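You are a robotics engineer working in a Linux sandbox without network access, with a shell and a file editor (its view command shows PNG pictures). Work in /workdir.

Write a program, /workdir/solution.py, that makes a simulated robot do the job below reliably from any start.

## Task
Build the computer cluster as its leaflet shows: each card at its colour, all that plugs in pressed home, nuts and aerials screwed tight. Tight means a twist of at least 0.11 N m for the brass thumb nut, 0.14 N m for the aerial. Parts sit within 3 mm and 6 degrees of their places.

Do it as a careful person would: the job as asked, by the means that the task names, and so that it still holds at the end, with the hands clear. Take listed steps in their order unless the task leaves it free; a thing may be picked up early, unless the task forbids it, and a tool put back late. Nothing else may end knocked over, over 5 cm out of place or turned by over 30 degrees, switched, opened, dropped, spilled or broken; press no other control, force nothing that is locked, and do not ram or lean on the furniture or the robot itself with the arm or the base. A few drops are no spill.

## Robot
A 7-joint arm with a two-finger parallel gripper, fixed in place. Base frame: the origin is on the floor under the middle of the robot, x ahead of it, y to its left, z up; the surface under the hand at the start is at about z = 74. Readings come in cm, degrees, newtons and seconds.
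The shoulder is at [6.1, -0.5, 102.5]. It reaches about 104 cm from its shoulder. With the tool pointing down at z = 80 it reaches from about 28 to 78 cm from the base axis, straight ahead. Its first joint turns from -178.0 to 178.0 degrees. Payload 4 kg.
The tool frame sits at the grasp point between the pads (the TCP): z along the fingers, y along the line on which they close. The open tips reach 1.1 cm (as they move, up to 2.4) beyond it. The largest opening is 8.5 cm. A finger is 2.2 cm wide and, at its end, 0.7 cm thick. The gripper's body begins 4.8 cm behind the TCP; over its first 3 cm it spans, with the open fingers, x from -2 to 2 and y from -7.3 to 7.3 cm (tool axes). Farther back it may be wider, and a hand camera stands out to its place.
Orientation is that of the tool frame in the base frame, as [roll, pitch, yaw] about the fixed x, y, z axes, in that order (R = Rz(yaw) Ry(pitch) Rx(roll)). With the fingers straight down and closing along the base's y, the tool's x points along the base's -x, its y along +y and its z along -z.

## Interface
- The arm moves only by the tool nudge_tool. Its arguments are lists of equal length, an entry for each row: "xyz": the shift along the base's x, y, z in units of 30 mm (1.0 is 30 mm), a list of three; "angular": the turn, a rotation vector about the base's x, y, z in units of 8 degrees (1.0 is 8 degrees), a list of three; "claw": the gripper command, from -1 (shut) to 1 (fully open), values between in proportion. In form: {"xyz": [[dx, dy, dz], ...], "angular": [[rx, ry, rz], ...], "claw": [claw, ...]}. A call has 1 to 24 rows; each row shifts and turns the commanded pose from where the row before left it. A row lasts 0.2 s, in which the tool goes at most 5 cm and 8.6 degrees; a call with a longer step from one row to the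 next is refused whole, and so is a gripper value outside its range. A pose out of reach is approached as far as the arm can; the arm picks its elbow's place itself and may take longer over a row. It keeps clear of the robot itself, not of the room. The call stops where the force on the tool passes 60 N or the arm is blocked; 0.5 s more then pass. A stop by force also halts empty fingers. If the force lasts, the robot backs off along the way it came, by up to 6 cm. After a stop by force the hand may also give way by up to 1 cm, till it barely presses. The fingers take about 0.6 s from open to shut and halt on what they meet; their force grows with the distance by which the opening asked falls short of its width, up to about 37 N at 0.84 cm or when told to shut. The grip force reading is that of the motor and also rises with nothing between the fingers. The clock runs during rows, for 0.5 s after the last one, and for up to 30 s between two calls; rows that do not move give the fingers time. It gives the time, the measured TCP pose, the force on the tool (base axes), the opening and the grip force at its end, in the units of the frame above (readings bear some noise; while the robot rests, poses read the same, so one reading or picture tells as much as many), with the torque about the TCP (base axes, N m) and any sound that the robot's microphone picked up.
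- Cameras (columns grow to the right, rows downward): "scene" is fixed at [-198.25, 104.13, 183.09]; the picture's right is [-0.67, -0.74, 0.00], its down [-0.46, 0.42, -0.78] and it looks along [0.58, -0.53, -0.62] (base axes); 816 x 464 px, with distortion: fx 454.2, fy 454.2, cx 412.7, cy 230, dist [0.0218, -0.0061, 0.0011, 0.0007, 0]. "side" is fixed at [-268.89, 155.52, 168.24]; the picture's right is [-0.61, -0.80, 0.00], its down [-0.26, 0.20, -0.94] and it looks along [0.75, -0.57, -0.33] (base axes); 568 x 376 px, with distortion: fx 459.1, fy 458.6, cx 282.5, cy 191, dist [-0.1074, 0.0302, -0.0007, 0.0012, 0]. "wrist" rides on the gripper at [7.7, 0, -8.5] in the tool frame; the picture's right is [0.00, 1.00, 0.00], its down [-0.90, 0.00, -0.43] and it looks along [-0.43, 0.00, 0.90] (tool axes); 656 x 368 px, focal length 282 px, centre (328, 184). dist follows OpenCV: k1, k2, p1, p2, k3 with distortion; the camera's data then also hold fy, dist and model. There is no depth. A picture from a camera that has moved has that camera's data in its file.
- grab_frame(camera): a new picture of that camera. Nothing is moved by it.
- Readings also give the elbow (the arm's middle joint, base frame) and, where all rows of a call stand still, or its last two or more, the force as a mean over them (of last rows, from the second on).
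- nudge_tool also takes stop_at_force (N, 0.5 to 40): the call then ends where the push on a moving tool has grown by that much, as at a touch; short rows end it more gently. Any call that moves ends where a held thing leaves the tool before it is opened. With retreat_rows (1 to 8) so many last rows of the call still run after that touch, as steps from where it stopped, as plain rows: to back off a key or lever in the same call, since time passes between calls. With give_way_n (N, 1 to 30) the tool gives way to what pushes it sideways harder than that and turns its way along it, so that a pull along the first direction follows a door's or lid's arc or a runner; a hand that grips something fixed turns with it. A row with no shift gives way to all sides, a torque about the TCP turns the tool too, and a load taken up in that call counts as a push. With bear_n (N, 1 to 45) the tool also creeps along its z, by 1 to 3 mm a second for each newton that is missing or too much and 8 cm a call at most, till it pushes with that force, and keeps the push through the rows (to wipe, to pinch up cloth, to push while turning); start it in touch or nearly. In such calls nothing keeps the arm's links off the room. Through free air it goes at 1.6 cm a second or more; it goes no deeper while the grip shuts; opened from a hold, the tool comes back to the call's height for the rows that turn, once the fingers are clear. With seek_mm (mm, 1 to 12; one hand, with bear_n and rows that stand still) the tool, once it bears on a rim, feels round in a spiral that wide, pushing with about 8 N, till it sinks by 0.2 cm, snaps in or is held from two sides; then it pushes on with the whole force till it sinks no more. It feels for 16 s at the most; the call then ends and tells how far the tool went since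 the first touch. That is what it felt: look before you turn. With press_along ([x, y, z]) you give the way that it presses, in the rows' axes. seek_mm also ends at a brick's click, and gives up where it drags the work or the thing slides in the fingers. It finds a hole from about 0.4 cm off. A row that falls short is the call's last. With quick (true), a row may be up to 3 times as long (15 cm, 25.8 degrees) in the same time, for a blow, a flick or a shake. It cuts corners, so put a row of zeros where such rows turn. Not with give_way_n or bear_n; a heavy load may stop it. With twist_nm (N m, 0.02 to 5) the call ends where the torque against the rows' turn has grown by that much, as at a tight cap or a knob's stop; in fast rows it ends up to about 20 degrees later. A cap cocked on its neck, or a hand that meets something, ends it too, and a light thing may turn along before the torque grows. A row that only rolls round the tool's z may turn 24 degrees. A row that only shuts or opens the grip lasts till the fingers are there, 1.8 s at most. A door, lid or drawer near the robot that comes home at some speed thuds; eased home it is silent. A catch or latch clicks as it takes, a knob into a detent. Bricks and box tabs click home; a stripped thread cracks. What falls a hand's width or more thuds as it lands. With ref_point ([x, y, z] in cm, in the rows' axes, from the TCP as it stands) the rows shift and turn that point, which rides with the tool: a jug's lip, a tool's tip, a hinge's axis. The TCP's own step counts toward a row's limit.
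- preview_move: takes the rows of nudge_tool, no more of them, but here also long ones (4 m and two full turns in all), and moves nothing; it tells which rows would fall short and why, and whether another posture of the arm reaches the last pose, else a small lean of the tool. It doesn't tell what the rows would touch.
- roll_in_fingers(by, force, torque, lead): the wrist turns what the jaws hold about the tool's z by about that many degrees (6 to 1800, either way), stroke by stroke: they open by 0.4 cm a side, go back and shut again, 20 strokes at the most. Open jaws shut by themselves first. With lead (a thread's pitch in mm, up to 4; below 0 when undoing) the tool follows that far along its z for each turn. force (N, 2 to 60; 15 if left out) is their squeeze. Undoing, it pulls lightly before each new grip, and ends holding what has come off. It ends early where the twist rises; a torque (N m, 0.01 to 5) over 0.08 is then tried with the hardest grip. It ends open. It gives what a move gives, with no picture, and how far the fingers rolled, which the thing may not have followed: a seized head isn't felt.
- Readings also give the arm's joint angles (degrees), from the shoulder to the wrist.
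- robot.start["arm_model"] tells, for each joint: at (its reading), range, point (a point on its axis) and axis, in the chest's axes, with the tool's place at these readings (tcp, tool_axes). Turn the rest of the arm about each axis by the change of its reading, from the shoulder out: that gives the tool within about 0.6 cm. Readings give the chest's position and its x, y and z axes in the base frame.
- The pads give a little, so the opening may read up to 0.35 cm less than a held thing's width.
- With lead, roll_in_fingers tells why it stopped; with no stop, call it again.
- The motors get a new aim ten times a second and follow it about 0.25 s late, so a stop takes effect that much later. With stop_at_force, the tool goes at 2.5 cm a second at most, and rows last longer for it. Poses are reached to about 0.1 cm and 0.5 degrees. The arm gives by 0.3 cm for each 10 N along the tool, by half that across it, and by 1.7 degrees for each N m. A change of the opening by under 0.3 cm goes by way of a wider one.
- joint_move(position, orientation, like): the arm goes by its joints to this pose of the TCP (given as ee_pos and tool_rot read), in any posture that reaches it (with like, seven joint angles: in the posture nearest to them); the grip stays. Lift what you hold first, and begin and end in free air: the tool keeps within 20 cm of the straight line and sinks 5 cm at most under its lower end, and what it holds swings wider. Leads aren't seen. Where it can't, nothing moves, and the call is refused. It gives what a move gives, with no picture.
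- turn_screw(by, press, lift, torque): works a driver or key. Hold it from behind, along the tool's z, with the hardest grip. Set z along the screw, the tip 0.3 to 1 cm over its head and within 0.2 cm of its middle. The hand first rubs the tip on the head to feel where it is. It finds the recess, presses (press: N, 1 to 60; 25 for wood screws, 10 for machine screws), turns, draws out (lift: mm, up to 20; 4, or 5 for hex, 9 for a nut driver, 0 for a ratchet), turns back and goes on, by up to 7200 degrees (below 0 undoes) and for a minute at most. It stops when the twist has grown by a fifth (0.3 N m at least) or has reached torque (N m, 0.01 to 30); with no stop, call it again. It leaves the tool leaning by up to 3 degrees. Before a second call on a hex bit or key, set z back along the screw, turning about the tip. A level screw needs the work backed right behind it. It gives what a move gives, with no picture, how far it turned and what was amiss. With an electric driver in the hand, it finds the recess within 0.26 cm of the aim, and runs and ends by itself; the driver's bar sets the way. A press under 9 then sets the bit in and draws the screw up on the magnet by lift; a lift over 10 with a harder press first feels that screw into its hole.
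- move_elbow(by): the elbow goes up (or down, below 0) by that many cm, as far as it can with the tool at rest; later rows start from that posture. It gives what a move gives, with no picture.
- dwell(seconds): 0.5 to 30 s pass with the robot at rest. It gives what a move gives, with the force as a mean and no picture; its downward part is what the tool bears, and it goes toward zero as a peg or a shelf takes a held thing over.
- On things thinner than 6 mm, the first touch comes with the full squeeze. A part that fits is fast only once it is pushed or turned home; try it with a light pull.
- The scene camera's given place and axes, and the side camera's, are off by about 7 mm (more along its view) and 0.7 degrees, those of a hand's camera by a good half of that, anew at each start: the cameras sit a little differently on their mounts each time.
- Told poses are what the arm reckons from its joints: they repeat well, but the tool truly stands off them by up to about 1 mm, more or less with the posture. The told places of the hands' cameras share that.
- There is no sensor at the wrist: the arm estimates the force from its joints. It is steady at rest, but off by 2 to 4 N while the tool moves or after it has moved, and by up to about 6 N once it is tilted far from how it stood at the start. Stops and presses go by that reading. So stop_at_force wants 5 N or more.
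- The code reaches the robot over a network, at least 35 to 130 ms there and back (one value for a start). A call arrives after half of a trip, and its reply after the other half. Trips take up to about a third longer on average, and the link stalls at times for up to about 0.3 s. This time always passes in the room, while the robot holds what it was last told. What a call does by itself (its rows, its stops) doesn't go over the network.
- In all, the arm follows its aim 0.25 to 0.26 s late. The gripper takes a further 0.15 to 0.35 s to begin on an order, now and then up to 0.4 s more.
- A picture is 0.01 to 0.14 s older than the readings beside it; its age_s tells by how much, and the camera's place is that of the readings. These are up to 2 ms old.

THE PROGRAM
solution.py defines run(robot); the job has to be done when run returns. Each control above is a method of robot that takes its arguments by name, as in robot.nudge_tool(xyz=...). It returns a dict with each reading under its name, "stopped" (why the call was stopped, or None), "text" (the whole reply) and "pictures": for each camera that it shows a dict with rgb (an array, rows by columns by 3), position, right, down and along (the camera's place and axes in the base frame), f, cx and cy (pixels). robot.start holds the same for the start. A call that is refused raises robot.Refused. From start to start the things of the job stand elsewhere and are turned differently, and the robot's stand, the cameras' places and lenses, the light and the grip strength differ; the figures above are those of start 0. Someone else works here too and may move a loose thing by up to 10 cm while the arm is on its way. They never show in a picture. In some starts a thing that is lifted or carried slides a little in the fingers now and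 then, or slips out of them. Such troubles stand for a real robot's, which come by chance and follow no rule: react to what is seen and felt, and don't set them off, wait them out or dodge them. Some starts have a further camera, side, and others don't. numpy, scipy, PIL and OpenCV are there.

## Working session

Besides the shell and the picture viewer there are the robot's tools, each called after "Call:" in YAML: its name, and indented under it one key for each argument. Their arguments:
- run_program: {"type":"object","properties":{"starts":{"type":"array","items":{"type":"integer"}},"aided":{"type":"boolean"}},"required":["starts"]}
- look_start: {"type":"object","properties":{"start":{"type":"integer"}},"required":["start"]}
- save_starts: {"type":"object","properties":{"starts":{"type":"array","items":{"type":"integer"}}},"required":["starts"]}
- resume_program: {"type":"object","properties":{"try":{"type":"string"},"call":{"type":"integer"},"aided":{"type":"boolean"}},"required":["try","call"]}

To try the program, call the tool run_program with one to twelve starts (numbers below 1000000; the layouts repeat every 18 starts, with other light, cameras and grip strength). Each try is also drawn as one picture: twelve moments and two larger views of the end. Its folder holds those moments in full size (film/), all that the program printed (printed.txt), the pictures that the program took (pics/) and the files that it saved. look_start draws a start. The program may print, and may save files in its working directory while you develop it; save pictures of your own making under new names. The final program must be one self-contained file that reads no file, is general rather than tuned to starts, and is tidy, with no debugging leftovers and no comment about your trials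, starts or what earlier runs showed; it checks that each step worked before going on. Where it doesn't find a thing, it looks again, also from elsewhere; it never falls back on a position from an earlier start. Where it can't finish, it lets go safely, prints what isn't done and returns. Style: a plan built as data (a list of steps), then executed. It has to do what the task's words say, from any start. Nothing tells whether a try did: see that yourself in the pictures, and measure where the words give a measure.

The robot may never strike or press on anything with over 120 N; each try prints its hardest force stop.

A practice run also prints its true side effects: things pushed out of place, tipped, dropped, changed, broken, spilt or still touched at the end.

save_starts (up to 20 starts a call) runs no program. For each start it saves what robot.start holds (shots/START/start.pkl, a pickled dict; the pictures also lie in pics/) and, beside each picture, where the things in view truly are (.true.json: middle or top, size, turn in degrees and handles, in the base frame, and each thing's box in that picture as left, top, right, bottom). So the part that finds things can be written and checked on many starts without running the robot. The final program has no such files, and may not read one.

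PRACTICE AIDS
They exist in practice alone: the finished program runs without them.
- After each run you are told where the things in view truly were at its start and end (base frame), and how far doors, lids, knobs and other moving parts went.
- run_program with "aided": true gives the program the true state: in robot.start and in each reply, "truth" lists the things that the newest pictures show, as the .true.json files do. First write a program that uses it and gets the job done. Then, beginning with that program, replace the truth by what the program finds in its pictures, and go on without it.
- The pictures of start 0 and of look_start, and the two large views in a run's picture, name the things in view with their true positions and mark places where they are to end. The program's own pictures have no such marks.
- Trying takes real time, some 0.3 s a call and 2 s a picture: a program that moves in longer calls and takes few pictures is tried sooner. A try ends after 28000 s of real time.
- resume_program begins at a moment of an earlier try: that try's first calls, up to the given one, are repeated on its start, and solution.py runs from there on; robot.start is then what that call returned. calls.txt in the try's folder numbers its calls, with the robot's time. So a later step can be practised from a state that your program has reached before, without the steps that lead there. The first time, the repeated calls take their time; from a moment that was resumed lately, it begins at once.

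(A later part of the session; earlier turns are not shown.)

```bash
cd /workdir; cat src/f_scene.py src/g_grips.py
```

```text
# ---------------------------------------------------------------- keeping track of the things

SEEN = 0.25     # the least resemblance at which a thing counts as seen
ASKEW = 0.87    # how far to trust a pose that is not a plain rest on the table
ON_TABLE = (1, 1, 0.01, 0.03, 0.03, 10)
IN_POCKET = (0.1, 0.1, 0.01, 0.3, 2, 1)
IN_SEAT = (0.03, 0.03, 0.3, 0.3, 1, 1)
IN_FINGERS = (0.001, 0.03, 0.001, 1, 0.01, 0.3)
ANYHOW = (1, 1, 0.5, 10, 10, 10)


@dataclass(eq=False)
class Thing:
    """A thing on the table, or one that a holder (the arm, the chassis or a rack) carries."""
    kind: Kind
    place: np.ndarray = None    # its pose, in the holder's frame if it has one
    holder: object = None
    missing: bool = True        # it is not at that place, or has not been found yet
    quality: float = 0.0        # its resemblance when it was last seen from nearby
    imprint: Imprint = None     # of its latest grip

    @property
    def at(self):
        return self.holder.at @ self.place if self.holder else self.place

    @property
    def middle(self):
        return apply(self.at, self.kind.shape.middle)

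    def put(self, at, holder=None):
        self.place = inverse(holder.at) @ at if holder else at
        self.holder, self.missing = holder, False


class Scene:
    """What is known of the bench, and the ways to bring that up to date from pictures."""

    def __init__(self, kinds):
        self.lens = Lens()
        self.chassis, self.leaflet = Thing(CHASSIS), Thing(LEAFLET)
        self.racks = [Thing(kind) for kind in RACKS]
        self.parts = [Thing(kind) for kind in kinds]
        self.first_clear_spots = self.clear_spots = None

    def bodies(self, *without):
        """The shapes and poses of the known things, but for the given ones and what they hold."""
        return [(thing.kind.shape, thing.at) for thing in [self.chassis, self.leaflet, *self.racks, *self.parts]
                if not thing.missing and thing not in without and thing.holder not in without]

    def held_by(self, holder):
        return [part for part in self.parts if part.holder is holder and not part.missing]

    def loaded_shape(self, thing):
        """The shape of a thing with what it holds; a rack not yet found is taken to be filled."""
        loads = [(part.kind, part.place) for part in self.held_by(thing)]
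        if thing.missing:
            loads += [(kind, place) for kind, place in thing.kind.pockets if kind not in (POWER, RADIO)]
        solids = [solid.placed(place) for kind, place in loads for solid in kind.shape.solids]
        return Shape(thing.kind.shape.solids + solids) if solids else thing.kind.shape

    def clear_spot(self, part, shoulder):
        """A place for a part on the bare table among the other things, with room for the hand and in easy reach."""
        spots, room = self.clear_spots
        known = [apply(at, shape.corners).reshape(-1, 3) for shape, at in self.bodies(part)]
        room = np.min([room, 1 - beyond(np.vstack(known), spots), *(beyond(body, spots) for body in known)], axis=0)
        merits = (np.minimum(room, 8) - 0.15 * abs(norm(spots - shoulder[:2], axis=1) - 48)
                  - 0.15 * norm(spots - self.chassis.middle[:2], axis=1))
        return pose([*spots[merits.argmax()], TABLE])

    def balance_colours(self, views):
        """Takes the colour cast from the mat, the only large thing that is more green than red."""
        colours = np.vstack([view.rgb[::4, ::4].reshape(-1, 3) for view in views]).astype(np.float32)
        red, green, _ = colours.T
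        mat = colours[(green > 1.04 * red) & (green < 1.35 * red) & (green > 70)]
        if len(mat) > 1000:
            self.lens.gain = np.float32(MAT[:3]) / np.median(mat, 0)

    def calibrate(self, views):
        """Fits the camera's place on its mount together with the chassis."""
        self.chassis.put(fit(CHASSIS.shape, self.chassis.at, views, self.bodies(self.chassis),
                             (1, 1, 0.02, 0.1, 0.1, 3), (9, 6, 4, 3, 2, 1.5, 1.5),
                             lens_slack=(0.4, 0.4, 0.6, 0.5, 0.5, 0.5)))

    def find_chassis(self, views, centre):
        """Tells whether the views show the chassis, once the camera is calibrated on it."""
        found = [(1.6 * SEEN, None, pose())]
        for _, at in self.sightings(self.chassis, views, centre, 90)[:3]:
            self.lens.offset = pose()
            self.chassis.put(at)
            self.calibrate(views)
            found.append((resemblance(CHASSIS.shape, self.chassis.at, views, [])[0], self.chassis.at, self.lens.offset))
        _, self.chassis.place, self.lens.offset = max(found, key=lambda entry: entry[0])
        self.chassis.missing = self.chassis.place is None
        return not self.chassis.missing

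    def read_labels(self, views):
        """For each colour of card, the slot whose label has that colour."""
        shown = []
        for x in SLOTS:
            label = apply(self.chassis.at, [(x, LABEL_Y, BOARD_TOP + 0.01)])
            colours = []
            for view in views:
                pixel, tracer = view.project(label), Tracer(view, self.bodies())
                if view.inside(pixel)[0] and tuple(tracer.paints[tracer.cast(pixel)[1][0]]) == LABEL:
                    colours.append(view.colours(pixel[None])[0, 0])
            if not colours:
                raise Setback("a slot's label could not be seen")
            shown.append(tone(np.median(colours, 0))[1])
        hues = {colour: tone(np.array(paint[:3]))[1] for colour, paint in CARD_PAINTS.items()}
        order = min(itertools.permutations(hues),
                    key=lambda colours: norm(np.array([hues[colour] for colour in colours]) - shown))
        return dict(zip(order, SLOTS))

    def sightings(self, thing, views, centre, span):
        """Where round the centre the views show the thing, the best first."""
        others = self.bodies(thing)
        table_map = TableMap(views, others, centre[:2] - span, centre[:2] + span)
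        found = search(table_map, thing.kind, self.loaded_shape(thing), others)
        if thing.imprint and span < 30:
            fallen = Silhouettes(views, others, thing.kind.shape, self.was_bare).search(thing.at, span)
            found += [(ASKEW * score, at) for score, at in fallen]
        return best_first((score, at) for score, at in found
                          if norm(at[:2, 3] - centre[:2]) < span and self.may_lie(thing, at))

    def was_bare(self, points):
        """Whether the points are over the table where nothing unknown was at first, and not behind the leaflet."""
        spots, room = self.first_clear_spots
        bare = np.r_[room, 0][KDTree(spots).query(points[..., :2], distance_upper_bound=1)[1]] > 0
        if not self.leaflet.missing:
            local = apply(inverse(self.leaflet.at), points)
            bare &= (local[..., 1] < 2) | (abs(local[..., 0]) > 18)
        return bare

    def may_lie(self, thing, at):
        """Whether a thing would bear on something there and overlap nothing; a fallen one needs a spot that was bare."""
        shape, others = thing.kind.shape, self.bodies(thing, self.leaflet)
        core = apply(at, shape.solids[0].corners.mean(0))
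        if thing.imprint and not self.was_bare(core):
            return False
        if any(other.distance(apply(inverse(other_at), [core]), 0) < -0.1 for other, other_at in others):
            return False
        return -0.6 < min(clearance(shape, at, others), shape.lowest(at) - TABLE) < 0.4

    def refit(self, thing, views, slack, pivot=None):
        """The resemblance and pose of a thing near its known pose, or None if the views hide it."""
        shape, others = self.loaded_shape(thing), self.bodies(thing)
        fits = [fit(shape, thing.at, views, others, slack, reaches, pivot)
                for reaches in ((3, 2, 1.5), (12, 8, 5, 3, 2, 1.5))]
        near, far = ((*resemblance(shape, at, views, others), at) for at in fits)
        score, points, at = far if far[0] > 1.1 * near[0] else near
        return (score, at) if points > 12 else None

    def read_lettering(self, part, views):
        """Turns a part's pose over if the views show its lettering at the other end."""
        shape, others = part.kind.shape, self.bodies(part)
        width, bottom, top = part.kind.lettering
        y, z = np.mgrid[-width / 2:width / 2:0.08, bottom:top:0.08]

        def ink(at):
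            total = 0
            for view in views:
                facing = unit(apply(inverse(at), view.camera[:3, 3]) - shape.middle)[0]
                local = apply(inverse(view.camera) @ at, np.dstack([0 * y + np.sign(facing) * shape.high[0], y, z]))
                pixels = view.pixels(local)
                depth = Tracer(view, others).cast(pixels.reshape(-1, 2))[0].reshape(y.shape)
                shown = cv2.erode(np.uint8(view.inside(pixels) & (depth > local[..., 2])), np.ones((9, 9)))
                strokes = cv2.morphologyEx(view.colours(pixels).mean(2), cv2.MORPH_BLACKHAT, np.ones((5, 1)))
                total += max(abs(facing) - 0.2, 0) * (np.clip(strokes - 2, 0, 6) * shown).sum()
            return total

        over = part.at @ pose(2 * shape.middle) @ turn(EX, 180)
        debug("ink", part, ink(part.at), ink(over))
        if ink(over) > ink(part.at):
            part.put(over)

    def follow(self, thing, views):
        """Brings a thing's pose up to date, and tells whether it is still about where it was."""
        slack, pivot = (IN_POCKET, thing.at) if thing.holder else (ON_TABLE, None)
        score, at = self.refit(thing, views, slack, pivot) or (0, None)
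        debug("follow", thing, score, at)
        if score < max(SEEN, 0.55 * thing.quality):
            return False
        thing.put(at, thing.holder)
        return True

    def follow_along(self, part, view):
        """Finds where along its length a part stands between the fingers, and tells whether it does."""
        shape, others, found = part.kind.shape, self.bodies(part), []
        for shift in np.arange(-1.2, 1.3, 0.3):
            start = part.at @ pose(EY * shift)
            at = fit(shape, start, [view], others, (0.05, 0.5, 0.001, 0.01, 2, 3), (5, 3, 2, 1.5), start)
            found.append((resemblance(shape, at, [view], others)[0] - 0.02 * abs(shift), at))
        score, at = max(found, key=lambda entry: entry[0])
        debug("follow", part, score, at, np.array([entry[0] for entry in found]))
        part.put(part.at @ pose(EY * (inverse(part.at) @ at)[1, 3]))
        part.quality = 0
        return score > 0.7 * SEEN

    def shows(self, part, views):
        """Whether the views show a part in the place that it is thought to have."""
        score, at = self.refit(part, views, IN_SEAT, part.at) or (0, None)
        debug("confirm", part, score, at)
        return score > SEEN / 2 and norm(apply(at, part.kind.shape.middle) - part.middle) < 1

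    def follow_in_fingers(self, part, view):
        """Brings a held part's pose up to date: it may have slid between the pads, or hang askew."""
        shape, others, tool = part.kind.shape, self.bodies(part), part.holder.at
        slid, pads, found = tool @ part.imprint.find(view, tool), tool @ pose(1.7 * EZ), []
        for skew in (0, -2, 2) if part.kind in CARDS.values() else (0,):
            at = fit(shape, pads @ turn(EX, skew) @ inverse(pads) @ slid, [view], others, IN_FINGERS, pivot=pads)
            found.append((resemblance(shape, at, [view], others)[0] - 0.01 * abs(skew), at))
        score, at = max(found, key=lambda entry: entry[0])
        debug("held", part, score, at if score > 1.5 * SEEN else slid)
        part.put(at if score > 1.5 * SEEN else slid, part.holder)

    def fill_racks(self, views):
        """Looks in the racks' free pockets for the parts that are missing."""
        for part in self.parts:
            if part.missing:
                last_place, found = part.place, []
                for holder, at in self.free_pockets(part.kind):
                    part.put(at, holder)
                    near = best_views(part.kind.shape, at, views, self.bodies(part))
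                    seen = near and self.refit(part, near, IN_POCKET, at)
                    debug("pocket", part, *(seen or (0, None)))
                    if seen and seen[0] > SEEN:
                        found.append((*seen, holder))
                part.place, part.holder, part.missing = last_place, None, True
                if found:
                    part.put(*max(found, key=lambda entry: entry[0])[1:])

    def free_pockets(self, kind):
        """The racks' empty pockets that take the kind, as (rack, pose) pairs."""
        return [(holder, holder.at @ place) for holder in self.racks if not holder.missing
                for taken, place in holder.kind.pockets
                if np.allclose(taken.shape.high, kind.shape.high)
                and all(norm(part.place[:2, 3] - place[:2, 3]) > 1 for part in self.held_by(holder))]

# ---------------------------------------------------------------- choosing grips

PAD = np.array([(x, 0, -z) for x in np.arange(-1, 1.1, 0.2) for z in np.arange(0.1, 3.7, 0.2)])


@dataclass(eq=False)
class Grip:
    """A way to hold a part: the tool's pose in the part's frame and the width between the pads."""
    tool: np.ndarray
    width: float
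    cost: float = 0.0
    rough: bool = False     # the pads do not lie flat on the part, so it may turn between them


@dataclass
class Stance:
    """A grip as used at one place: the part's pose there and how wide the fingers may open."""
    grip: Grip
    at: np.ndarray
    opening: float
    cost: float

    @property
    def tool(self):
        return self.at @ self.grip.tool


def centred(place, grip_tool):
    """A part's pose in the tool's frame, once the shutting pads have squared and centred it."""
    pads = place @ grip_tool @ pose(2 * EZ)
    return pose(-EY * pads[1, 3]) @ aligned(place, pads[:3, 1], EY, pads[:3, 3])


def corner_first(tips, low, high):
    """Poses of slanting finger tips whose leading corner stops just short of a thin box's far face."""
    poses = []
    for axis in (0, 2):
        way = tips[axis, 2]
        if high[axis] - low[axis] < 2 and 0.4 < abs(way) < 0.9:
            corner = tips[:3, 3].copy()
            corner[axis] = high[axis] - 0.11 if way > 0 else low[axis] + 0.11
            poses.append(pose(corner - 1.1 * tips[:3, 0] * np.sign(tips[axis, 0] * way), tips[:3, :3]))
    return poses


@lru_cache(maxsize=None)
def grips_for(kind):
    """All ways to hold a kind of part, the firmest and most central first."""
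    corners = kind.shape.solids[0].corners
    low, high = corners.min(0), corners.max(0)
    inset = min(high[2] - low[2], 2.6) / 2
    heights = {high[2] - inset, (low[2] + high[2]) / 2, low[2] + inset}
    grips = []
    for rank, axis in enumerate(kind.jaws):
        width, half = 2 * high[axis], high[1 - axis]
        offsets = [0] if half < 1.05 else half * np.array([0, -0.35, 0.35, -0.7, 0.7][:3 if half < 1.5 else 5])
        flat = half if kind.symmetry else 0.25
        for angle, offset, height in itertools.product([-7, 7, *range(-180, 180, 15)], offsets, heights):
            aim = pose((offset, 0, height)) @ turn(EY, angle) @ turn(EX, 180)
            depths = [aim @ pose(EZ * depth) for depth in (1.2, 0.85, 0.5, 0.25, 0, -0.25)]
            for tips in depths + corner_first(aim, np.r_[-half, 0, low[2]], np.r_[half, 0, high[2]]):
                x, _, z = apply(tips, PAD).T
                touching = (abs(x) < flat) & (z > low[2]) & (z < high[2])
                area = touching.sum() * 0.04 * half / flat
                if area > 0.3:
                    cost = (rank + 1.5 / min(area, 5) + 0.5 * min(abs(x[touching].mean()), 3)
                            + 0.1 * (tips - aim)[:3, 3] @ aim[:3, 2] + 0.02 * (high[2] - height))
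                    tool = turn(EZ, 90 * (1 - axis)) @ tips @ pose(-EZ * finger_tip(width))
                    grips.append(Grip(tool, width, cost))
                    if kind.symmetry == 1:
                        grips.append(Grip(tool @ turn(EZ, 180), width, cost))
    return sorted(grips, key=lambda grip: grip.cost)


def rough_grips(shape, at, tries=12000):
    """Grips drawn by lot that serve to get a part out of an awkward pose."""
    points, normals, area = shape.skin(2500)
    points, normals, grips = apply(at, points), normals @ at[:3, :3].T, []
    for k in chance.integers(len(points), size=tries):
        face = at[:3, k % 3] if k % 2 else normals[k]
        across = unit(face * [1, 1, chance.uniform(0, 1)] + chance.normal(0, 0.12, 3))
        side = unit(np.cross(across, chance.normal(-EZ, 0.6)))
        tips = pose(points[k], np.c_[side, across, np.cross(side, across)]) @ pose(EZ * chance.uniform(0, 0.8))
        tips = raised(tips, max(0, TABLE + chance.uniform(0.1, 0.4) + 1.1 * abs(side[2]) - tips[2, 3]))
        local = apply(inverse(tips), points)
        within = (abs(local[:, 0]) < 1.1) & (local[:, 2] < 0) & (local[:, 2] > -3.7)
        local, squareness = local[within], normals[within] @ across
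        low, high = local[:, 1].min(initial=np.inf), local[:, 1].max(initial=-np.inf)
        pads = [local[(abs(local[:, 1] - end) < 0.4) & (way * squareness > 0.88)] for way, end in ((-1, low), (1, high))]
        touching = area * min(map(len, pads))
        if touching > 0.25 and 0.6 < high - low < WIDEST - 0.6:
            first, second = (pad.mean(0) for pad in pads)
            slant, lever = norm(unit(second - first)[::2]), apply(inverse(tips) @ at, shape.middle) - (first + second) / 2
            tool = inverse(at) @ tips @ pose((0, (low + high) / 2, -finger_tip(high - low)))
            if slant < 0.5:
                grips.append(Grip(tool, high - low, 1 / min(touching, 3) + 4 * slant + 0.2 * norm(lever), True))
    return grips


@dataclass(eq=False)
class Site:
    """A place at which a part is to be taken or let go, with the posture wanted there."""
    place: np.ndarray           # the part's pose, in the holder's frame if there is one
    holder: Thing = None
    entry: float = 1.0          # how deep the part enters
    easy_lean: float = 35.0     # the lean that costs as much as a grip across the wide side
    roll: float = 0.0           # the wrist's best roll

    @property
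    def at(self):
        return self.holder.at @ self.place if self.holder else self.place

    def lean_cost(self, lean, skew):
        """The cost of a hand's lean (degrees), with the line on which its fingers close rising by the skew."""
        cost = np.minimum((lean / self.easy_lean) ** 2, 2 + lean / 20) + (skew / 0.2) ** 2
        return np.where((lean < 62) & (abs(skew) < 0.6), cost, np.inf)


class GripPlanner:
    """Finds grips on one part that the arm reaches and that keep the hand off the other things."""

    def __init__(self, arm, kind, others):
        self.arm, self.kind, self.others = arm, kind, others + [(GROUND, pose())]
        self.twins = np.array(kind.twins())
        self.stance = lru_cache(maxsize=None)(self.stance)

    def room(self, opening, tool):
        hand = hand_shape(round(opening, 1))
        gap = clearance(hand, tool, self.others[:-1])
        for distance in (2.5, 5) if gap > 0 else ():
            gap = clearance(hand, withdrawn(tool, distance), self.others[:-1], gap)
        return gap

    def stance(self, grip, site):
        """The best use of a grip at a site, or None."""
        options = []
        for at in site.at @ self.twins[:1 if grip.rough else None]:
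            tool = at @ grip.tool
            cost = site.lean_cost(lean_of(tool), tool[2, 1])
            if cost < np.inf and self.arm.reaches(tool) and self.arm.spans(raised(tool, site.entry + 2.5)):
                options.append((cost + 0.3 * ((self.arm.attitude(tool)[0] - site.roll) / 150) ** 2, at, tool))
        best, shut = None, hand_shape(round(grip.width, 1))
        for cost, at, tool in sorted(options, key=lambda option: option[0]):
            if best and cost >= best.cost:
                break
            if clearance(shut, tool, self.others) < 0.08 or clearance(shut, tool, [(self.kind.shape, at)]) < -0.1:
                continue
            for play in np.minimum((0.9, 0.6, 0.4, 0.25), (WIDEST - grip.width) / 2):
                gap = min(play, self.room(grip.width + 2 * play, tool))
                total = cost + 0.25 / max(gap, 1e-3) - 0.25 / 0.9
                if gap > 0.08 and (not best or total < best.cost - 1e-6):
                    best = Stance(grip, at, grip.width + 2 * play, total)
                if gap == play:
                    break
        return best

    def best(self, *sites, grips=None):
        """The cost and the stances of the best grip that serves all the sites, or None."""
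        grips = grips or grips_for(self.kind)
        tools = np.array([grip.tool @ pose(EZ * finger_tip(grip.width)) for grip in grips])
        floors = np.array([grip.cost for grip in grips])
        for site in sites:
            x, y, z, height = np.einsum("tk,gkj->jgt", (site.at @ self.twins)[:, 2], tools)
            costs = site.lean_cost(np.degrees(np.arccos(np.clip(-z, -1, 1))), y)
            floors += np.where(height - 1.1 * abs(x) > TABLE, costs, np.inf).min(1)
        limit, chosen = np.inf, None
        for tried, index in enumerate(np.argsort(floors)):
            if floors[index] >= limit or (chosen and tried > 60):
                break
            stances = list(itertools.takewhile(bool, (self.stance(grips[index], site) for site in sites)))
            cost = grips[index].cost + sum(stance.cost for stance in stances)
            if len(stances) == len(sites) and cost < limit:
                limit, chosen = cost, (cost, *stances)
        return chosen
```

```bash
cd /workdir; cat src/h_scout.py
```

```text
# ---------------------------------------------------------------- getting about and looking

CRUISE = TABLE + 11.5       # the least height at which the hand and its load travel
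SURVEY = (                  # (azimuth, radius) of a spot, and the camera's (roll, distance, lean)
    [((azimuth, 62), (150, 43, 18)) for azimuth in (10, 40, 70)]
    + [((azimuth, 68), (80, 34, -10)) for azimuth in (65, 38, 10)]
    + [((azimuth, 42), (0, 38, 0)) for azimuth in (15, 48, 80)])
SEARCHES = (                # from what distance to look round a place, else the survey's shift; the least resemblance
    (30, -7, 1.5 * SEEN), (None, 0, 1.5 * SEEN), (21, 7, SEEN), (None, 14, SEEN))
CALIBRATION = [(-145, 28, -10), (-90, 28, 25), (0, 28, -15), (90, 28, -20), (145, 28, 15)]


def viewpoint(target, bearing, distance, lean):
    """The tool pose from which the camera sees the target clear of the fingers."""
    sight = turn(EY, -15) @ pose(-EZ * distance)
    return hand_pose(target, bearing) @ turn(EY, -lean) @ pose(sight[:3, 3] - NOMINAL_MOUNT[:3, 3])


class Scout:
    """Takes the hand safely over the bench, and finds things with its camera."""

    def __init__(self, arm, scene):
        self.arm, self.scene = arm, scene

    def moving_bodies(self, tool):
        """The hand with its load; an empty one also as it is when it has opened."""
        loads = [(part.kind.shape, tool @ part.place) for part in self.scene.held_by(self.arm)]
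        return [(hand_shape(round(self.arm.opening, 1)), tool)] + (loads or [(hand_shape(WIDEST), tool)])

    def above(self, tool, level):
        lowest = min(shape.lowest(at) for shape, at in self.moving_bodies(tool))
        return raised(tool, max(0, level - lowest))

    def is_free(self, tool, margin=1.5):
        others = self.scene.bodies(self.arm)
        return all(clearance(shape, at, others, margin) >= margin for shape, at in self.moving_bodies(tool))

    def cruise(self, target):
        """Goes over the target by the lowest free way, opening an empty hand, and tells whether it got there."""
        arm = self.arm
        for level in CRUISE + np.arange(0, 20, 1.5):
            ends = [arm.eased(self.above(tool, level)) for tool in (arm.at, target)]
            path = [arm.eased(tool) for tool in arm.line(*ends, 3.5)]
            if all(map(self.is_free, path)):
                break
        rise = arm.line(arm.at, self.above(arm.at, level), 2.5)
        if apart(arm.at, rise[-1])[0] > 0.3:
            arm.glide(*map(arm.eased, rise[1:]))
        arm.lift_elbow()
        if not self.scene.held_by(arm):
            arm.aperture = WIDEST
        arm.glide(*path[1:])
        if arm.opening < arm.aperture - 0.3:
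            arm.nudge()
        return np.less(apart(arm.at, path[-1]), (1.5, 6)).all()

    def travel(self, target):
        """Goes over the target, by way of the plain posture if the arm is wound up."""
        if self.arm.wound_up or not self.cruise(target):
            debug("unwind", self.arm.reply["joint angles"], target[:3, 3])
            self.arm.glide(self.arm.eased(self.above(self.arm.at, CRUISE + 10)))
            self.arm.unwind(self.arm.at[:3, 3] if self.scene.chassis.missing else self.scene.chassis.middle)
            debug("unwound", self.arm.reply["joint angles"])
            if not self.cruise(target):
                raise Setback("the arm did not get there")

    def look(self, tool=None):
        if tool is not None:
            self.travel(tool)
        picture = self.arm.robot.grab_frame(camera="wrist")["pictures"]["wrist"]
        return View(picture, self.arm.opening, self.scene.lens)

    def look_at(self, target, roll, distance, lean):
        return self.look(viewpoint(target, bearing_of(target - self.arm.shoulder) + roll, distance, lean))

    def survey(self, shift=0):
        """Views of the whole table, from places that are turned by the shift (degrees)."""
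        base = pose([*self.arm.shoulder[:2], TABLE])
        return [self.look_at(apply(base @ turn(EZ, azimuth + shift), EX * radius), *camera)
                for (azimuth, radius), camera in SURVEY]

    def look_round(self, thing, distance, count):
        """Views of a thing's place from several sides that leave it in sight."""
        arm, others = self.arm, self.scene.bodies(thing, self.arm)
        target = thing.middle
        options, middle = [], self.scene.chassis.middle
        bounds = max(42, norm((target - middle)[:2]) + 5)
        for bearing, lean, more in itertools.product(range(0, 360, 20), (-15, 0, 15, 30), (0, 5)):
            tool = viewpoint(target, bearing, distance + more, lean)
            outliers = apply(tool, [(0, 0, 0), NOMINAL_MOUNT[:3, 3], -EZ * arm.hand_length]) - middle
            if (arm.reaches(tool) and norm(tool[:2, 3]) > 26 and norm(outliers[:, :2], axis=1).max() < bounds
                    and self.above(tool, CRUISE)[2, 3] < tool[2, 3] + 1 and self.is_free(tool, 2)):
                sight = np.linspace(target, (tool @ NOMINAL_MOUNT)[:3, 3], 40)
                room = min(shape.distance(apply(inverse(at), sight[4:]), 2) for shape, at in [(GROUND, pose()), *others])
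                options.append((tool, unit(sight[-1] - target), room - more / 15))
        views, sights = [], []
        for _ in range(min(count, len(options))):
            roll = arm.attitude(arm.at)[0]
            merits = [merit - abs(arm.attitude(tool)[0] - roll) / 150 - abs(sight[2] - 0.88)
                      + 4 * min([0.65] + [norm(sight - taken) for taken in sights])
                      for tool, sight, merit in options]
            tool, sight, _ = options.pop(int(np.argmax(merits)))
            sights.append(sight)
            with contextlib.suppress(Setback):
                views.append(self.look(tool))
        return views

    def take_stock(self):
        """Finds the chassis, calibrates the camera on it, finds all else, and gives the slots' colours."""
        scene = self.scene
        views = self.survey()
        scene.balance_colours(views)
        for shift in (12, 24, None):
            if scene.find_chassis(views, self.arm.shoulder):
                break
            if shift is None:
                raise Setback("the chassis was not found")
            views += self.survey(shift)
        close = [self.look_at(apply(scene.chassis.at, 2 * EZ), *camera) for camera in CALIBRATION]
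        scene.calibrate(views + close)
        views += close
        debug("lens", step_between(pose(), scene.lens.offset))
        for thing in [scene.leaflet, *scene.racks]:
            self.spot(thing, views, 36 if thing is scene.leaflet else 48)
        self.spot_parts(views)
        scene.first_clear_spots = scene.clear_spots
        return scene.read_labels(views)

    def take_stock_again(self):
        """Finds the chassis and the loose parts anew, as any of them may have been moved."""
        scene = self.scene
        self.locate(scene.chassis)
        views = self.survey()
        for part in scene.parts:
            if part.holder is None or part.holder in scene.racks:
                part.place, part.holder, part.missing, part.quality = part.at, None, True, 0
        self.spot_parts(views)

    def spot_parts(self, views):
        scene, centre = self.scene, self.scene.chassis.middle[:2]
        scene.fill_racks(views)
        for part in scene.parts:
            if part.missing:
                self.spot(part, views, 52)
        scene.clear_spots = TableMap(views, scene.bodies(), centre - 45, centre + 45).clear_spots()

    def spot(self, thing, views, span):
        """Notes a thing where the views show it best within a span of the chassis."""
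        for score, at in self.scene.sightings(thing, views, self.scene.chassis.middle, span)[:1]:
            if score > (1.4 if thing.imprint else 0.7) * SEEN:
                thing.put(at)
            debug("spot", thing, score, at)

    def inspect(self, thing, least=SEEN):
        """Looks closely at and round a thing's supposed place, and tells whether it is there."""
        scene, size = self.scene, thing.kind.shape.radius
        views = self.look_round(thing, 20 + 0.5 * size, 3 if thing.imprint and not thing.holder else 2)
        if not views:
            return False
        if thing.holder:
            return scene.follow(thing, views)
        supposed = [thing.at] + [at for _, at in scene.sightings(thing, views, thing.middle, size + 10)[:1]]
        found = [(0, thing.at)]
        for at, (slack, trust) in itertools.product(supposed, ((ON_TABLE, 1), (ANYHOW, ASKEW))):
            thing.put(at)
            seen = scene.refit(thing, views, slack)
            if seen and scene.may_lie(thing, seen[1]) and (
                    slack is ON_TABLE or clearance(thing.kind.shape, seen[1], scene.bodies(thing)) < 0.4):
                found.append((trust * seen[0], seen[1]))
        score, at = max(found, key=lambda entry: entry[0])
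        debug("inspect", thing, score, at, np.array([entry[0] for entry in found[1:]]))
        thing.put(at)
        thing.quality = score
        if thing.kind.lettering:
            scene.read_lettering(thing, views)
        return score > least

    def locate(self, thing):
        """Makes sure of a thing's pose: where it was, else near there, else anywhere on the table."""
        scene = self.scene
        if not thing.missing and self.inspect(thing):
            return
        last = thing.at
        for distance, shift, least in SEARCHES:
            thing.place, thing.holder, thing.missing, thing.quality = last, None, True, 0
            if distance and last is not None:
                views, centre, span = self.look_round(thing, distance, 6), thing.middle, distance - 5
            else:
                views, centre, span = self.survey(shift), scene.chassis.middle, 60
            scene.fill_racks(views)
            if not thing.missing and self.inspect(thing):
                return
            thing.place, thing.holder, thing.missing, tried = last, None, True, []
            for score, at in scene.sightings(thing, views, centre, span):
                if score > 0.6 * least and len(tried) < 3 and all(norm(at[:2, 3] - spot) > 5 for spot in tried):
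                    tried.append(at[:2, 3])
                    thing.put(at)
                    if self.inspect(thing, least):
                        return
                    thing.missing = True
        thing.place, thing.holder, thing.missing = last, None, True
        raise Setback(f"the {thing.kind.name} was not found")
```

```bash
cd /workdir; cat src/i_builder.py
```

```text
# ---------------------------------------------------------------- the plan

PITCH = 0.08    # of the threads


@dataclass
class Step:
    """One part to put in: its seat on the chassis, how deep it enters, and how it is made fast."""
    kind: Kind
    seat: tuple
    entry: float
    plug_force: float = 0.0     # N, for a part that plugs in
    twist: float = 0.0          # N m, for a part that is screwed on
    turns: int = 0              # of its thread
    search: int = 3             # mm, how far to feel round for the opening

    @property
    def top(self):
        """The middle of the seated part's top."""
        return self.seat + EZ * self.kind.shape.high[2]


def make_plan(slots):
    """The leaflet's steps in their order, given the slot for each colour of card."""
    return [
        Step(POWER, (-5.2, -6.9, 1.15), entry=0.75, plug_force=30),
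        Step(RADIO, (5.2, -6.9, 1.15), entry=0.75, plug_force=30),
        Step(FILTER, (-13.4, 0, BOARD_TOP), entry=1.55),
        Step(FAN, (-10.2, 0, BOARD_TOP), entry=1.55),
        *(Step(DRIVE, (x, 0, BOARD_TOP), entry=2.15, plug_force=20) for x in (13.4, 10.4)),
        *(Step(CARDS[colour], (x, 0, 1.2), entry=4.25, plug_force=30, search=0) for colour, x in slots.items()),
        Step(BAR, (0, -1.4, 9.6), entry=1.4),
        *(Step(NUT, (*post, 10.4), entry=0.6, twist=0.17, turns=6) for post in POSTS),
        *(Step(STICK, (x, 1.4, 8.8), entry=0.75, plug_force=22) for x in SLOTS),
        *(Step(AERIAL, (*jack, 3.0), entry=0.8, twist=0.2, turns=3) for jack in JACKS),
    ]


# ---------------------------------------------------------------- carrying it out

ATTEMPTS = 10
HOVER = 0.5     # how far over the table a part may be let go, if the fingers reach beyond it


class Builder:
    """Carries out the steps of a plan."""

    def __init__(self, robot, plan):
        self.arm = Arm(robot)
        self.scene = Scene(step.kind for step in plan)
        self.scout = Scout(self.arm, self.scene)
        self.grip = None    # the latest one

    @property
    def holds(self):
        return self.arm.opening > 0.3

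    @property
    def holds_as_gripped(self):
        return not self.grip.rough and abs(self.arm.opening - self.grip.width) < 0.4

    def planner(self, part):
        return GripPlanner(self.arm, part.kind, self.scene.bodies(part))

    def seat(self, step):
        """Where the part is let go: in its seat, or on the start of its thread."""
        place = raised(pose(step.seat), step.turns * PITCH)
        return Site(place, self.scene.chassis, step.entry, easy_lean=20, roll=80 if step.twist else 0)

    def upright_over(self, point, bearings, opening, *without):
        """A free, upright pose with the finger tips at a point of the chassis, or None."""
        arm, others = self.arm, self.scene.bodies(*without)
        tools = [self.scene.chassis.at @ hand_pose(point + EZ * finger_tip(opening), bearing) for bearing in bearings]
        free = [tool for tool in tools if arm.reaches(raised(tool, 2))
                and clearance(hand_shape(opening), tool, others) > 0.3]
        return min(free, key=lambda tool: abs(arm.attitude(tool)[0] - arm.attitude(arm.at)[0]), default=None)

    def bring_within_reach(self, plan):
        """Slides the chassis a little by its rails, if an upright hand does not reach all its seats."""
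        arm, chassis = self.arm, self.scene.chassis
        tools = [hand_pose(step.top + EZ * (0 if step.twist else 4.5), 0) for step in plan]
        others = self.scene.bodies(chassis)
        room = clearance(CHASSIS.shape, chassis.at, others, 3)
        shifts, turns = np.arange(-3, 3.1, 0.5), np.radians(np.arange(-12, 13, 2))
        moves = [(x, y, 0, 0, 0, yaw) for x in shifts for y in shifts for yaw in turns if np.hypot(x, y) < 3.1]
        places = (moved(chassis.at, move) for move in sorted(moves, key=lambda move: norm([*move[:2], 20 * move[5]])))
        goal = next((at for at in places if all(arm.spans(at @ tool) for tool in tools)
                     and clearance(CHASSIS.shape, at, others, 3) >= room), chassis.at)
        debug("reach", step_between(chassis.at, goal))
        tool = self.upright_over(np.array([SLOTS[1], 0, RAIL_TOP - 0.5]), (0, 180), WIDEST)
        if tool is None or np.allclose(goal, chassis.at):
            return
        self.scout.travel(raised(tool, 2))
        arm.creep(raised(tool, 2), tool)
        arm.set_opening(0)
        try:
            arm.glide(goal @ inverse(chassis.at) @ arm.at, stride=0.3, stop_at_force=30)
        finally:
            self.let_go(WIDEST)
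            chassis.put(goal)
        self.scout.locate(chassis)

    def pick(self, part, stance):
        """Grips a part as the stance says, after a last look at it."""
        arm, scene = self.arm, self.scene
        view = self.scout.look(withdrawn(stance.tool, 5))
        for other in scene.held_by(part.holder) if part.holder in scene.racks else ():
            if other is not part and norm(other.middle - part.middle) < 5:
                scene.follow(other, [view])
        if not scene.follow(part, [view]) or apart(part.at @ stance.grip.tool, stance.tool)[0] > 1:
            self.scout.locate(part)
            if norm(part.middle - apply(stance.at, part.kind.shape.middle)) > 0.25:
                raise Setback("it was not where it had been seen")
            part.put(stance.at, part.holder)
            self.scout.travel(withdrawn(stance.tool, 5))
        tool = part.at @ stance.grip.tool
        arm.set_opening(stance.opening)
        arm.creep(withdrawn(tool, 4), tool)
        self.take_hold(part, stance.grip)

    def take_hold(self, part, grip):
        """Shuts the fingers on a part, checks its width, and lifts it clear."""
        arm, scene = self.arm, self.scene
        place, opening = inverse(arm.at) @ part.at, arm.aperture
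        arm.set_opening(0)
        debug("gripped", part, grip.width, arm.opening)
        if not self.holds or not (-2 if grip.rough else -0.4) < arm.opening - grip.width < 0.3:
            self.let_go(opening)
            self.scout.locate(part)
            raise Setback("the fingers did not close on it as they should")
        between = centred(place, grip.tool)
        upright = pose(part.at[:3, 3] - apply(arm.at, between[:3, 3])) @ arm.at if part.holder else arm.at
        part.place, part.holder, self.grip = between, arm, Grip(inverse(between), arm.opening, rough=grip.rough)
        part.imprint = Imprint(self.scout.look(), part.kind.shape, between, arm.at, scene.bodies(part))
        debug("imprinted", part)
        arm.glide(upright, raised(upright, 3), stride=0.8)

    def let_go(self, opening):
        self.arm.set_opening(opening)
        for part in self.scene.held_by(self.arm):
            part.put(part.at)
            part.quality = 0
        self.arm.glide(withdrawn(self.arm.at, 4), stride=1.5)

    def table_sites(self, part):
        """The sites on a clear spot at which a part is upright, and those at which it lies."""
        spot = self.scene.clear_spot(part, self.arm.shoulder)
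        upright, *lying = [[Site(spot @ turn(EZ, yaw) @ rest) for yaw in range(0, 360, 45)]
                           for rest in part.kind.rests]
        return upright, sorted(sum(lying, []), key=lambda site: round(apply(site.at, part.kind.shape.middle)[2], 1))

    def stopovers(self, part):
        """The sites at which a part can be left on its way: upright ones, and ones where it lies."""
        upright, lying = self.table_sites(part)
        pockets = [Site(inverse(holder.at) @ at, holder, holder.kind.shape.high[2] + TABLE - at[2, 3])
                   for holder, at in self.scene.free_pockets(part.kind)]
        return upright if part.kind.stands else pockets, lying

    def route(self, part, goal):
        """The stance in which to grip a part, and the site to take it to: the goal, or one on the way there."""
        planner, start = self.planner(part), Site(part.at)
        direct = planner.best(start, goal)
        if direct and (lean_of(direct[2].tool) < 20 or not part.kind.stands):
            return direct, goal
        anyhow = planner.best(start)
        if not anyhow:
            return planner.best(start, grips=rough_grips(part.kind.shape, part.at)), None
        upright, lying = self.stopovers(part)

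        def moves(source, sites):
            return [(chosen[0], chosen, site) for site in sites if (chosen := planner.best(source, site))]

        def choices():
            yield moves(start, upright)
            yield moves(start, [goal])
            turns = moves(start, (Site(raised(site.at, HOVER)) for site in lying
                                  if np.greater(apart(site.at, start.at), (3, 20)).any()))
            yield [(cost + onward[0], chosen, site) for cost, chosen, site in turns
                   for onward in moves(Site(raised(site.at, -HOVER)), [goal, *upright[::2]])]
            yield [move for move in turns if move[2].at[2, :3] @ start.at[2, :3] < 0.9]
            yield [(0, anyhow, None)]

        return min(next(filter(None, choices())), key=lambda move: move[0])[1:]

    def fetch(self, part, goal):
        """Picks a part up, and gives the site to take it to, or None if it has to be put down first."""
        if part.missing or not (part.holder or part.quality):
            self.scout.locate(part)
        chosen, site = self.route(part, goal)
        debug("plan", part, chosen, "goal" if site is goal else site and site.at[2, :3], site and site.at[:2, 3])
        if not chosen:
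            part.quality = 0
            raise Setback("no grip was found for it")
        part.put(chosen[1].at, part.holder)
        self.pick(part, chosen[1])
        return site

    def set_straight(self, part):
        """Lets the held part settle on the table between loose fingers, and grips it as it was gripped first."""
        arm, grip = self.arm, self.grip
        stances = filter(None, (self.stance_for(part, site) for site in self.table_sites(part)[0]))
        stance = min(stances, key=lambda stance: stance.cost, default=None)
        if not stance:
            return
        self.touch_down(stance.tool)
        arm.set_opening(grip.width + 0.45)
        part.put(stance.at)
        if not self.scene.follow_along(part, self.scout.look()):
            self.let_go(grip.width + 2)
            raise Setback("it did not settle upright")
        arm.creep(part.at @ grip.tool)
        self.take_hold(part, grip)

    def touch_down(self, tool):
        self.scout.travel(raised(tool, 3))
        self.arm.glide(raised(tool, 3), stride=2, stop_at_force=15)
        self.arm.touch(raised(tool, -1.5))

    def stance_for(self, part, site):
        """The stance in which the held part is at the site, if there is one."""
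        return self.holds_as_gripped and self.planner(part).stance(Grip(inverse(part.place), self.grip.width), site)

    def put_in(self, part, site, plug_force=0, search=3):
        """Brings the held part over a site, feels it in and lets go."""
        arm, scene = self.arm, self.scene
        stance = self.stance_for(part, site)
        if not stance:
            raise Setback("it cannot be put there as it is held")
        twin = inverse(site.at) @ stance.at
        self.scout.travel(raised(stance.tool, site.entry + 2.5))
        for rise in (1.8, 0.7):
            view = self.scout.look()
            if not self.holds_as_gripped:
                raise Setback("it has slipped")
            scene.follow_in_fingers(part, view)
            if site.holder and (not scene.follow(site.holder, [view]) or apart(site.at @ twin, stance.at)[0] > 1):
                self.scout.locate(site.holder)
                raise Setback(f"the {site.holder.kind.name} was not where it had been seen")
            arm.creep(raised(site.at @ twin @ inverse(part.place), site.entry + rise))
        debug("before", part, site.at)
        self.feel_in(part, site, plug_force, search)
        self.let_go(stance.opening)
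        part.put(site.at @ twin, site.holder)

    def feel_in(self, part, site, plug_force, search):
        """Lowers the held part till it bears, feels round for the opening if need be, and presses a plug in."""
        arm = self.arm

        def entered():
            offset = (part.at - site.at)[:3, 3]
            debug("seek", part, offset, arm.reply)
            return -0.7 < offset[2] < 0.55 * site.entry and norm(offset[:2]) < 0.45

        arm.touch(raised(arm.at, (site.at - part.at)[2, 3] - 0.4))
        if not site.holder:
            return
        if search and not entered():
            arm.nudge(bear_n=plug_force or TOUCH, seek_mm=search, press_along=[0, 0, -1])
        if entered() and plug_force and not arm.latched:
            arm.nudge(np.zeros((8, 6)), bear_n=plug_force, press_along=[0, 0, -1])
        if not entered() and not (plug_force and arm.latched):
            arm.glide(raised(arm.at, 1.5), stride=1)
            raise Setback("it did not go in")

    def confirm(self, part):
        """Checks by sight that a part is in its place on the chassis."""
        scene, view = self.scene, self.scout.look(self.arm.at)
        if not scene.follow(scene.chassis, [view]):
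            self.scout.locate(scene.chassis)
        if not scene.shows(part, [view]) and not scene.shows(part, self.scout.look_round(part, 20, 2)):
            part.put(part.at)
            raise Setback("it is not in its place")

    def press_down(self, part, step):
        """Presses on a part with the shut fingers, and checks by its snap or its height that it is home."""
        arm = self.arm
        tool = self.upright_over(step.top, range(0, 360, 45), 0, part)
        if tool is None:
            raise Setback("there is no room to press on it")
        self.scout.travel(raised(tool, 3))
        arm.set_opening(0)
        arm.glide(raised(tool, 2.5))
        arm.touch(raised(tool, -0.8))
        if step.plug_force:
            arm.nudge(np.zeros((10, 6)), bear_n=step.plug_force)
        excess = arm.at[2, 3] - tool[2, 3]
        debug("pressed", part, excess, arm.reply.get("heard"), arm.reply["contact_force"])
        arm.glide(raised(arm.at, 3), stride=1.5)
        if not (arm.latched if step.plug_force else abs(excess) < 0.3):
            part.put(raised(part.at, excess))
            raise Setback("it is not home")

    def tighten(self, part, step):
        """Screws on a part that stands on its thread, till the twist is reached."""
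        arm = self.arm
        chosen = self.planner(part).best(Site(part.at, entry=-1, easy_lean=0.1, roll=80))
        if not chosen or lean_of(chosen[1].tool) > 2:
            raise Setback("the upright hand does not get to it")
        stance = chosen[1]
        self.scout.travel(withdrawn(stance.tool, 4))
        arm.set_opening(stance.opening)
        arm.creep(withdrawn(stance.tool, 1.5), stance.tool)
        turns, tight = 0, False
        while not tight and turns < step.turns + 4:
            arm.creep(raised(stance.tool, -PITCH * min(turns, step.turns)))
            reply = arm.call("roll_in_fingers", by=480, torque=step.twist, lead=10 * PITCH)
            debug("roll", part, step_between(stance.tool, arm.at)[:3], reply)
            if arm.opening < stance.grip.width:
                break
            turns += max(reply["fingers rolled"], 60) / 360
            tight = "torque asked" in str(reply["stopped"])
        self.let_go(stance.opening)
        if not tight:
            raise Setback("it did not come tight")
        part.place = pose(step.seat)

    def attempt(self, part, step, failures):
        arm, seat = self.arm, self.seat(step)
        search = min(step.search + failures, 7) if step.search or failures > 3 else 0
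        if part.holder is arm and not part.kind.stands and abs(part.place[1, 0]) > 0.9:
            self.set_straight(part)
        if part.holder is arm and (part.kind.stands or not self.stance_for(part, seat)):
            self.put_aside()
        for _ in range(5):
            if part.holder is self.scene.chassis:
                break
            site = seat if part.holder is arm else self.fetch(part, seat)
            if site:
                self.put_in(part, site, step.plug_force * (site is seat), search)
            else:
                self.put_aside()
        else:
            raise Setback("it could not be turned upright")
        self.confirm(part)
        if step.twist:
            self.tighten(part, step)
        elif not self.arm.latched:
            self.press_down(part, step)

    def put_aside(self):
        """Puts down what the fingers hold: upright, else lying, else just as it hangs."""
        arm = self.arm
        for part in self.scene.held_by(arm):
            for sites in self.stopovers(part):
                options = [(stance.cost, site) for site in sites
                           if part.holder is arm and (stance := self.stance_for(part, site))]
                with contextlib.suppress(Setback):
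                    if options:
                        self.put_in(part, min(options, key=lambda option: option[0])[1], search=0)
                self.check_hold()
            if part.holder is arm:
                spot = self.scene.clear_spot(part, arm.shoulder)[:3, 3]
                self.touch_down(self.scout.above(hand_pose(spot, bearing_of(spot - arm.shoulder)), TABLE))
                self.let_go(arm.opening + 2)

    def check_hold(self):
        """Notes a part that has left the fingers as missing below the hand."""
        for part in self.scene.held_by(self.arm):
            self.arm.nudge()
            if not self.holds:
                part.put(raised(part.at, TABLE + 3 - part.middle[2]))
                part.missing = True

    def carry_out(self, step):
        """Does a step, trying again and in other ways where it does not work."""
        scene = self.scene
        part = min((part for part in scene.parts if part.kind is step.kind and part.holder is not scene.chassis),
                   key=lambda part: part.missing)
        self.arm.latched = False
        for failures in range(ATTEMPTS):
            try:
                if failures in (4, 7):
                    self.put_aside()
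                    self.scout.take_stock_again()
                return self.attempt(part, step, failures)
            except Setback as setback:
                print(f"{part.kind.name}: {setback}")
                debug("SETBACK", part, setback)
                self.check_hold()
        raise Setback(f"the {part.kind.name} could not be put in")

    def stand_clear(self):
        with contextlib.suppress(Setback):
            self.put_aside()
        with contextlib.suppress(Setback):
            self.scout.travel(self.scout.above(self.arm.at, TABLE + 25))


def run(robot):
    plan = make_plan(dict(zip(CARDS, SLOTS)))
    builder = Builder(robot, plan)
    try:
        plan = make_plan(builder.scout.take_stock())
        debug("step", 0, builder)
        with contextlib.suppress(Setback):
            builder.bring_within_reach(plan)
        while plan:
            debug("step", 19 - len(plan), builder)
            builder.carry_out(plan[0])
            plan.pop(0)
        print("The cluster is built.")
    except Setback as setback:
        print(f"Stopped, as {setback}. Not done:", ", ".join(step.kind.name for step in plan))
    builder.stand_clear()
```

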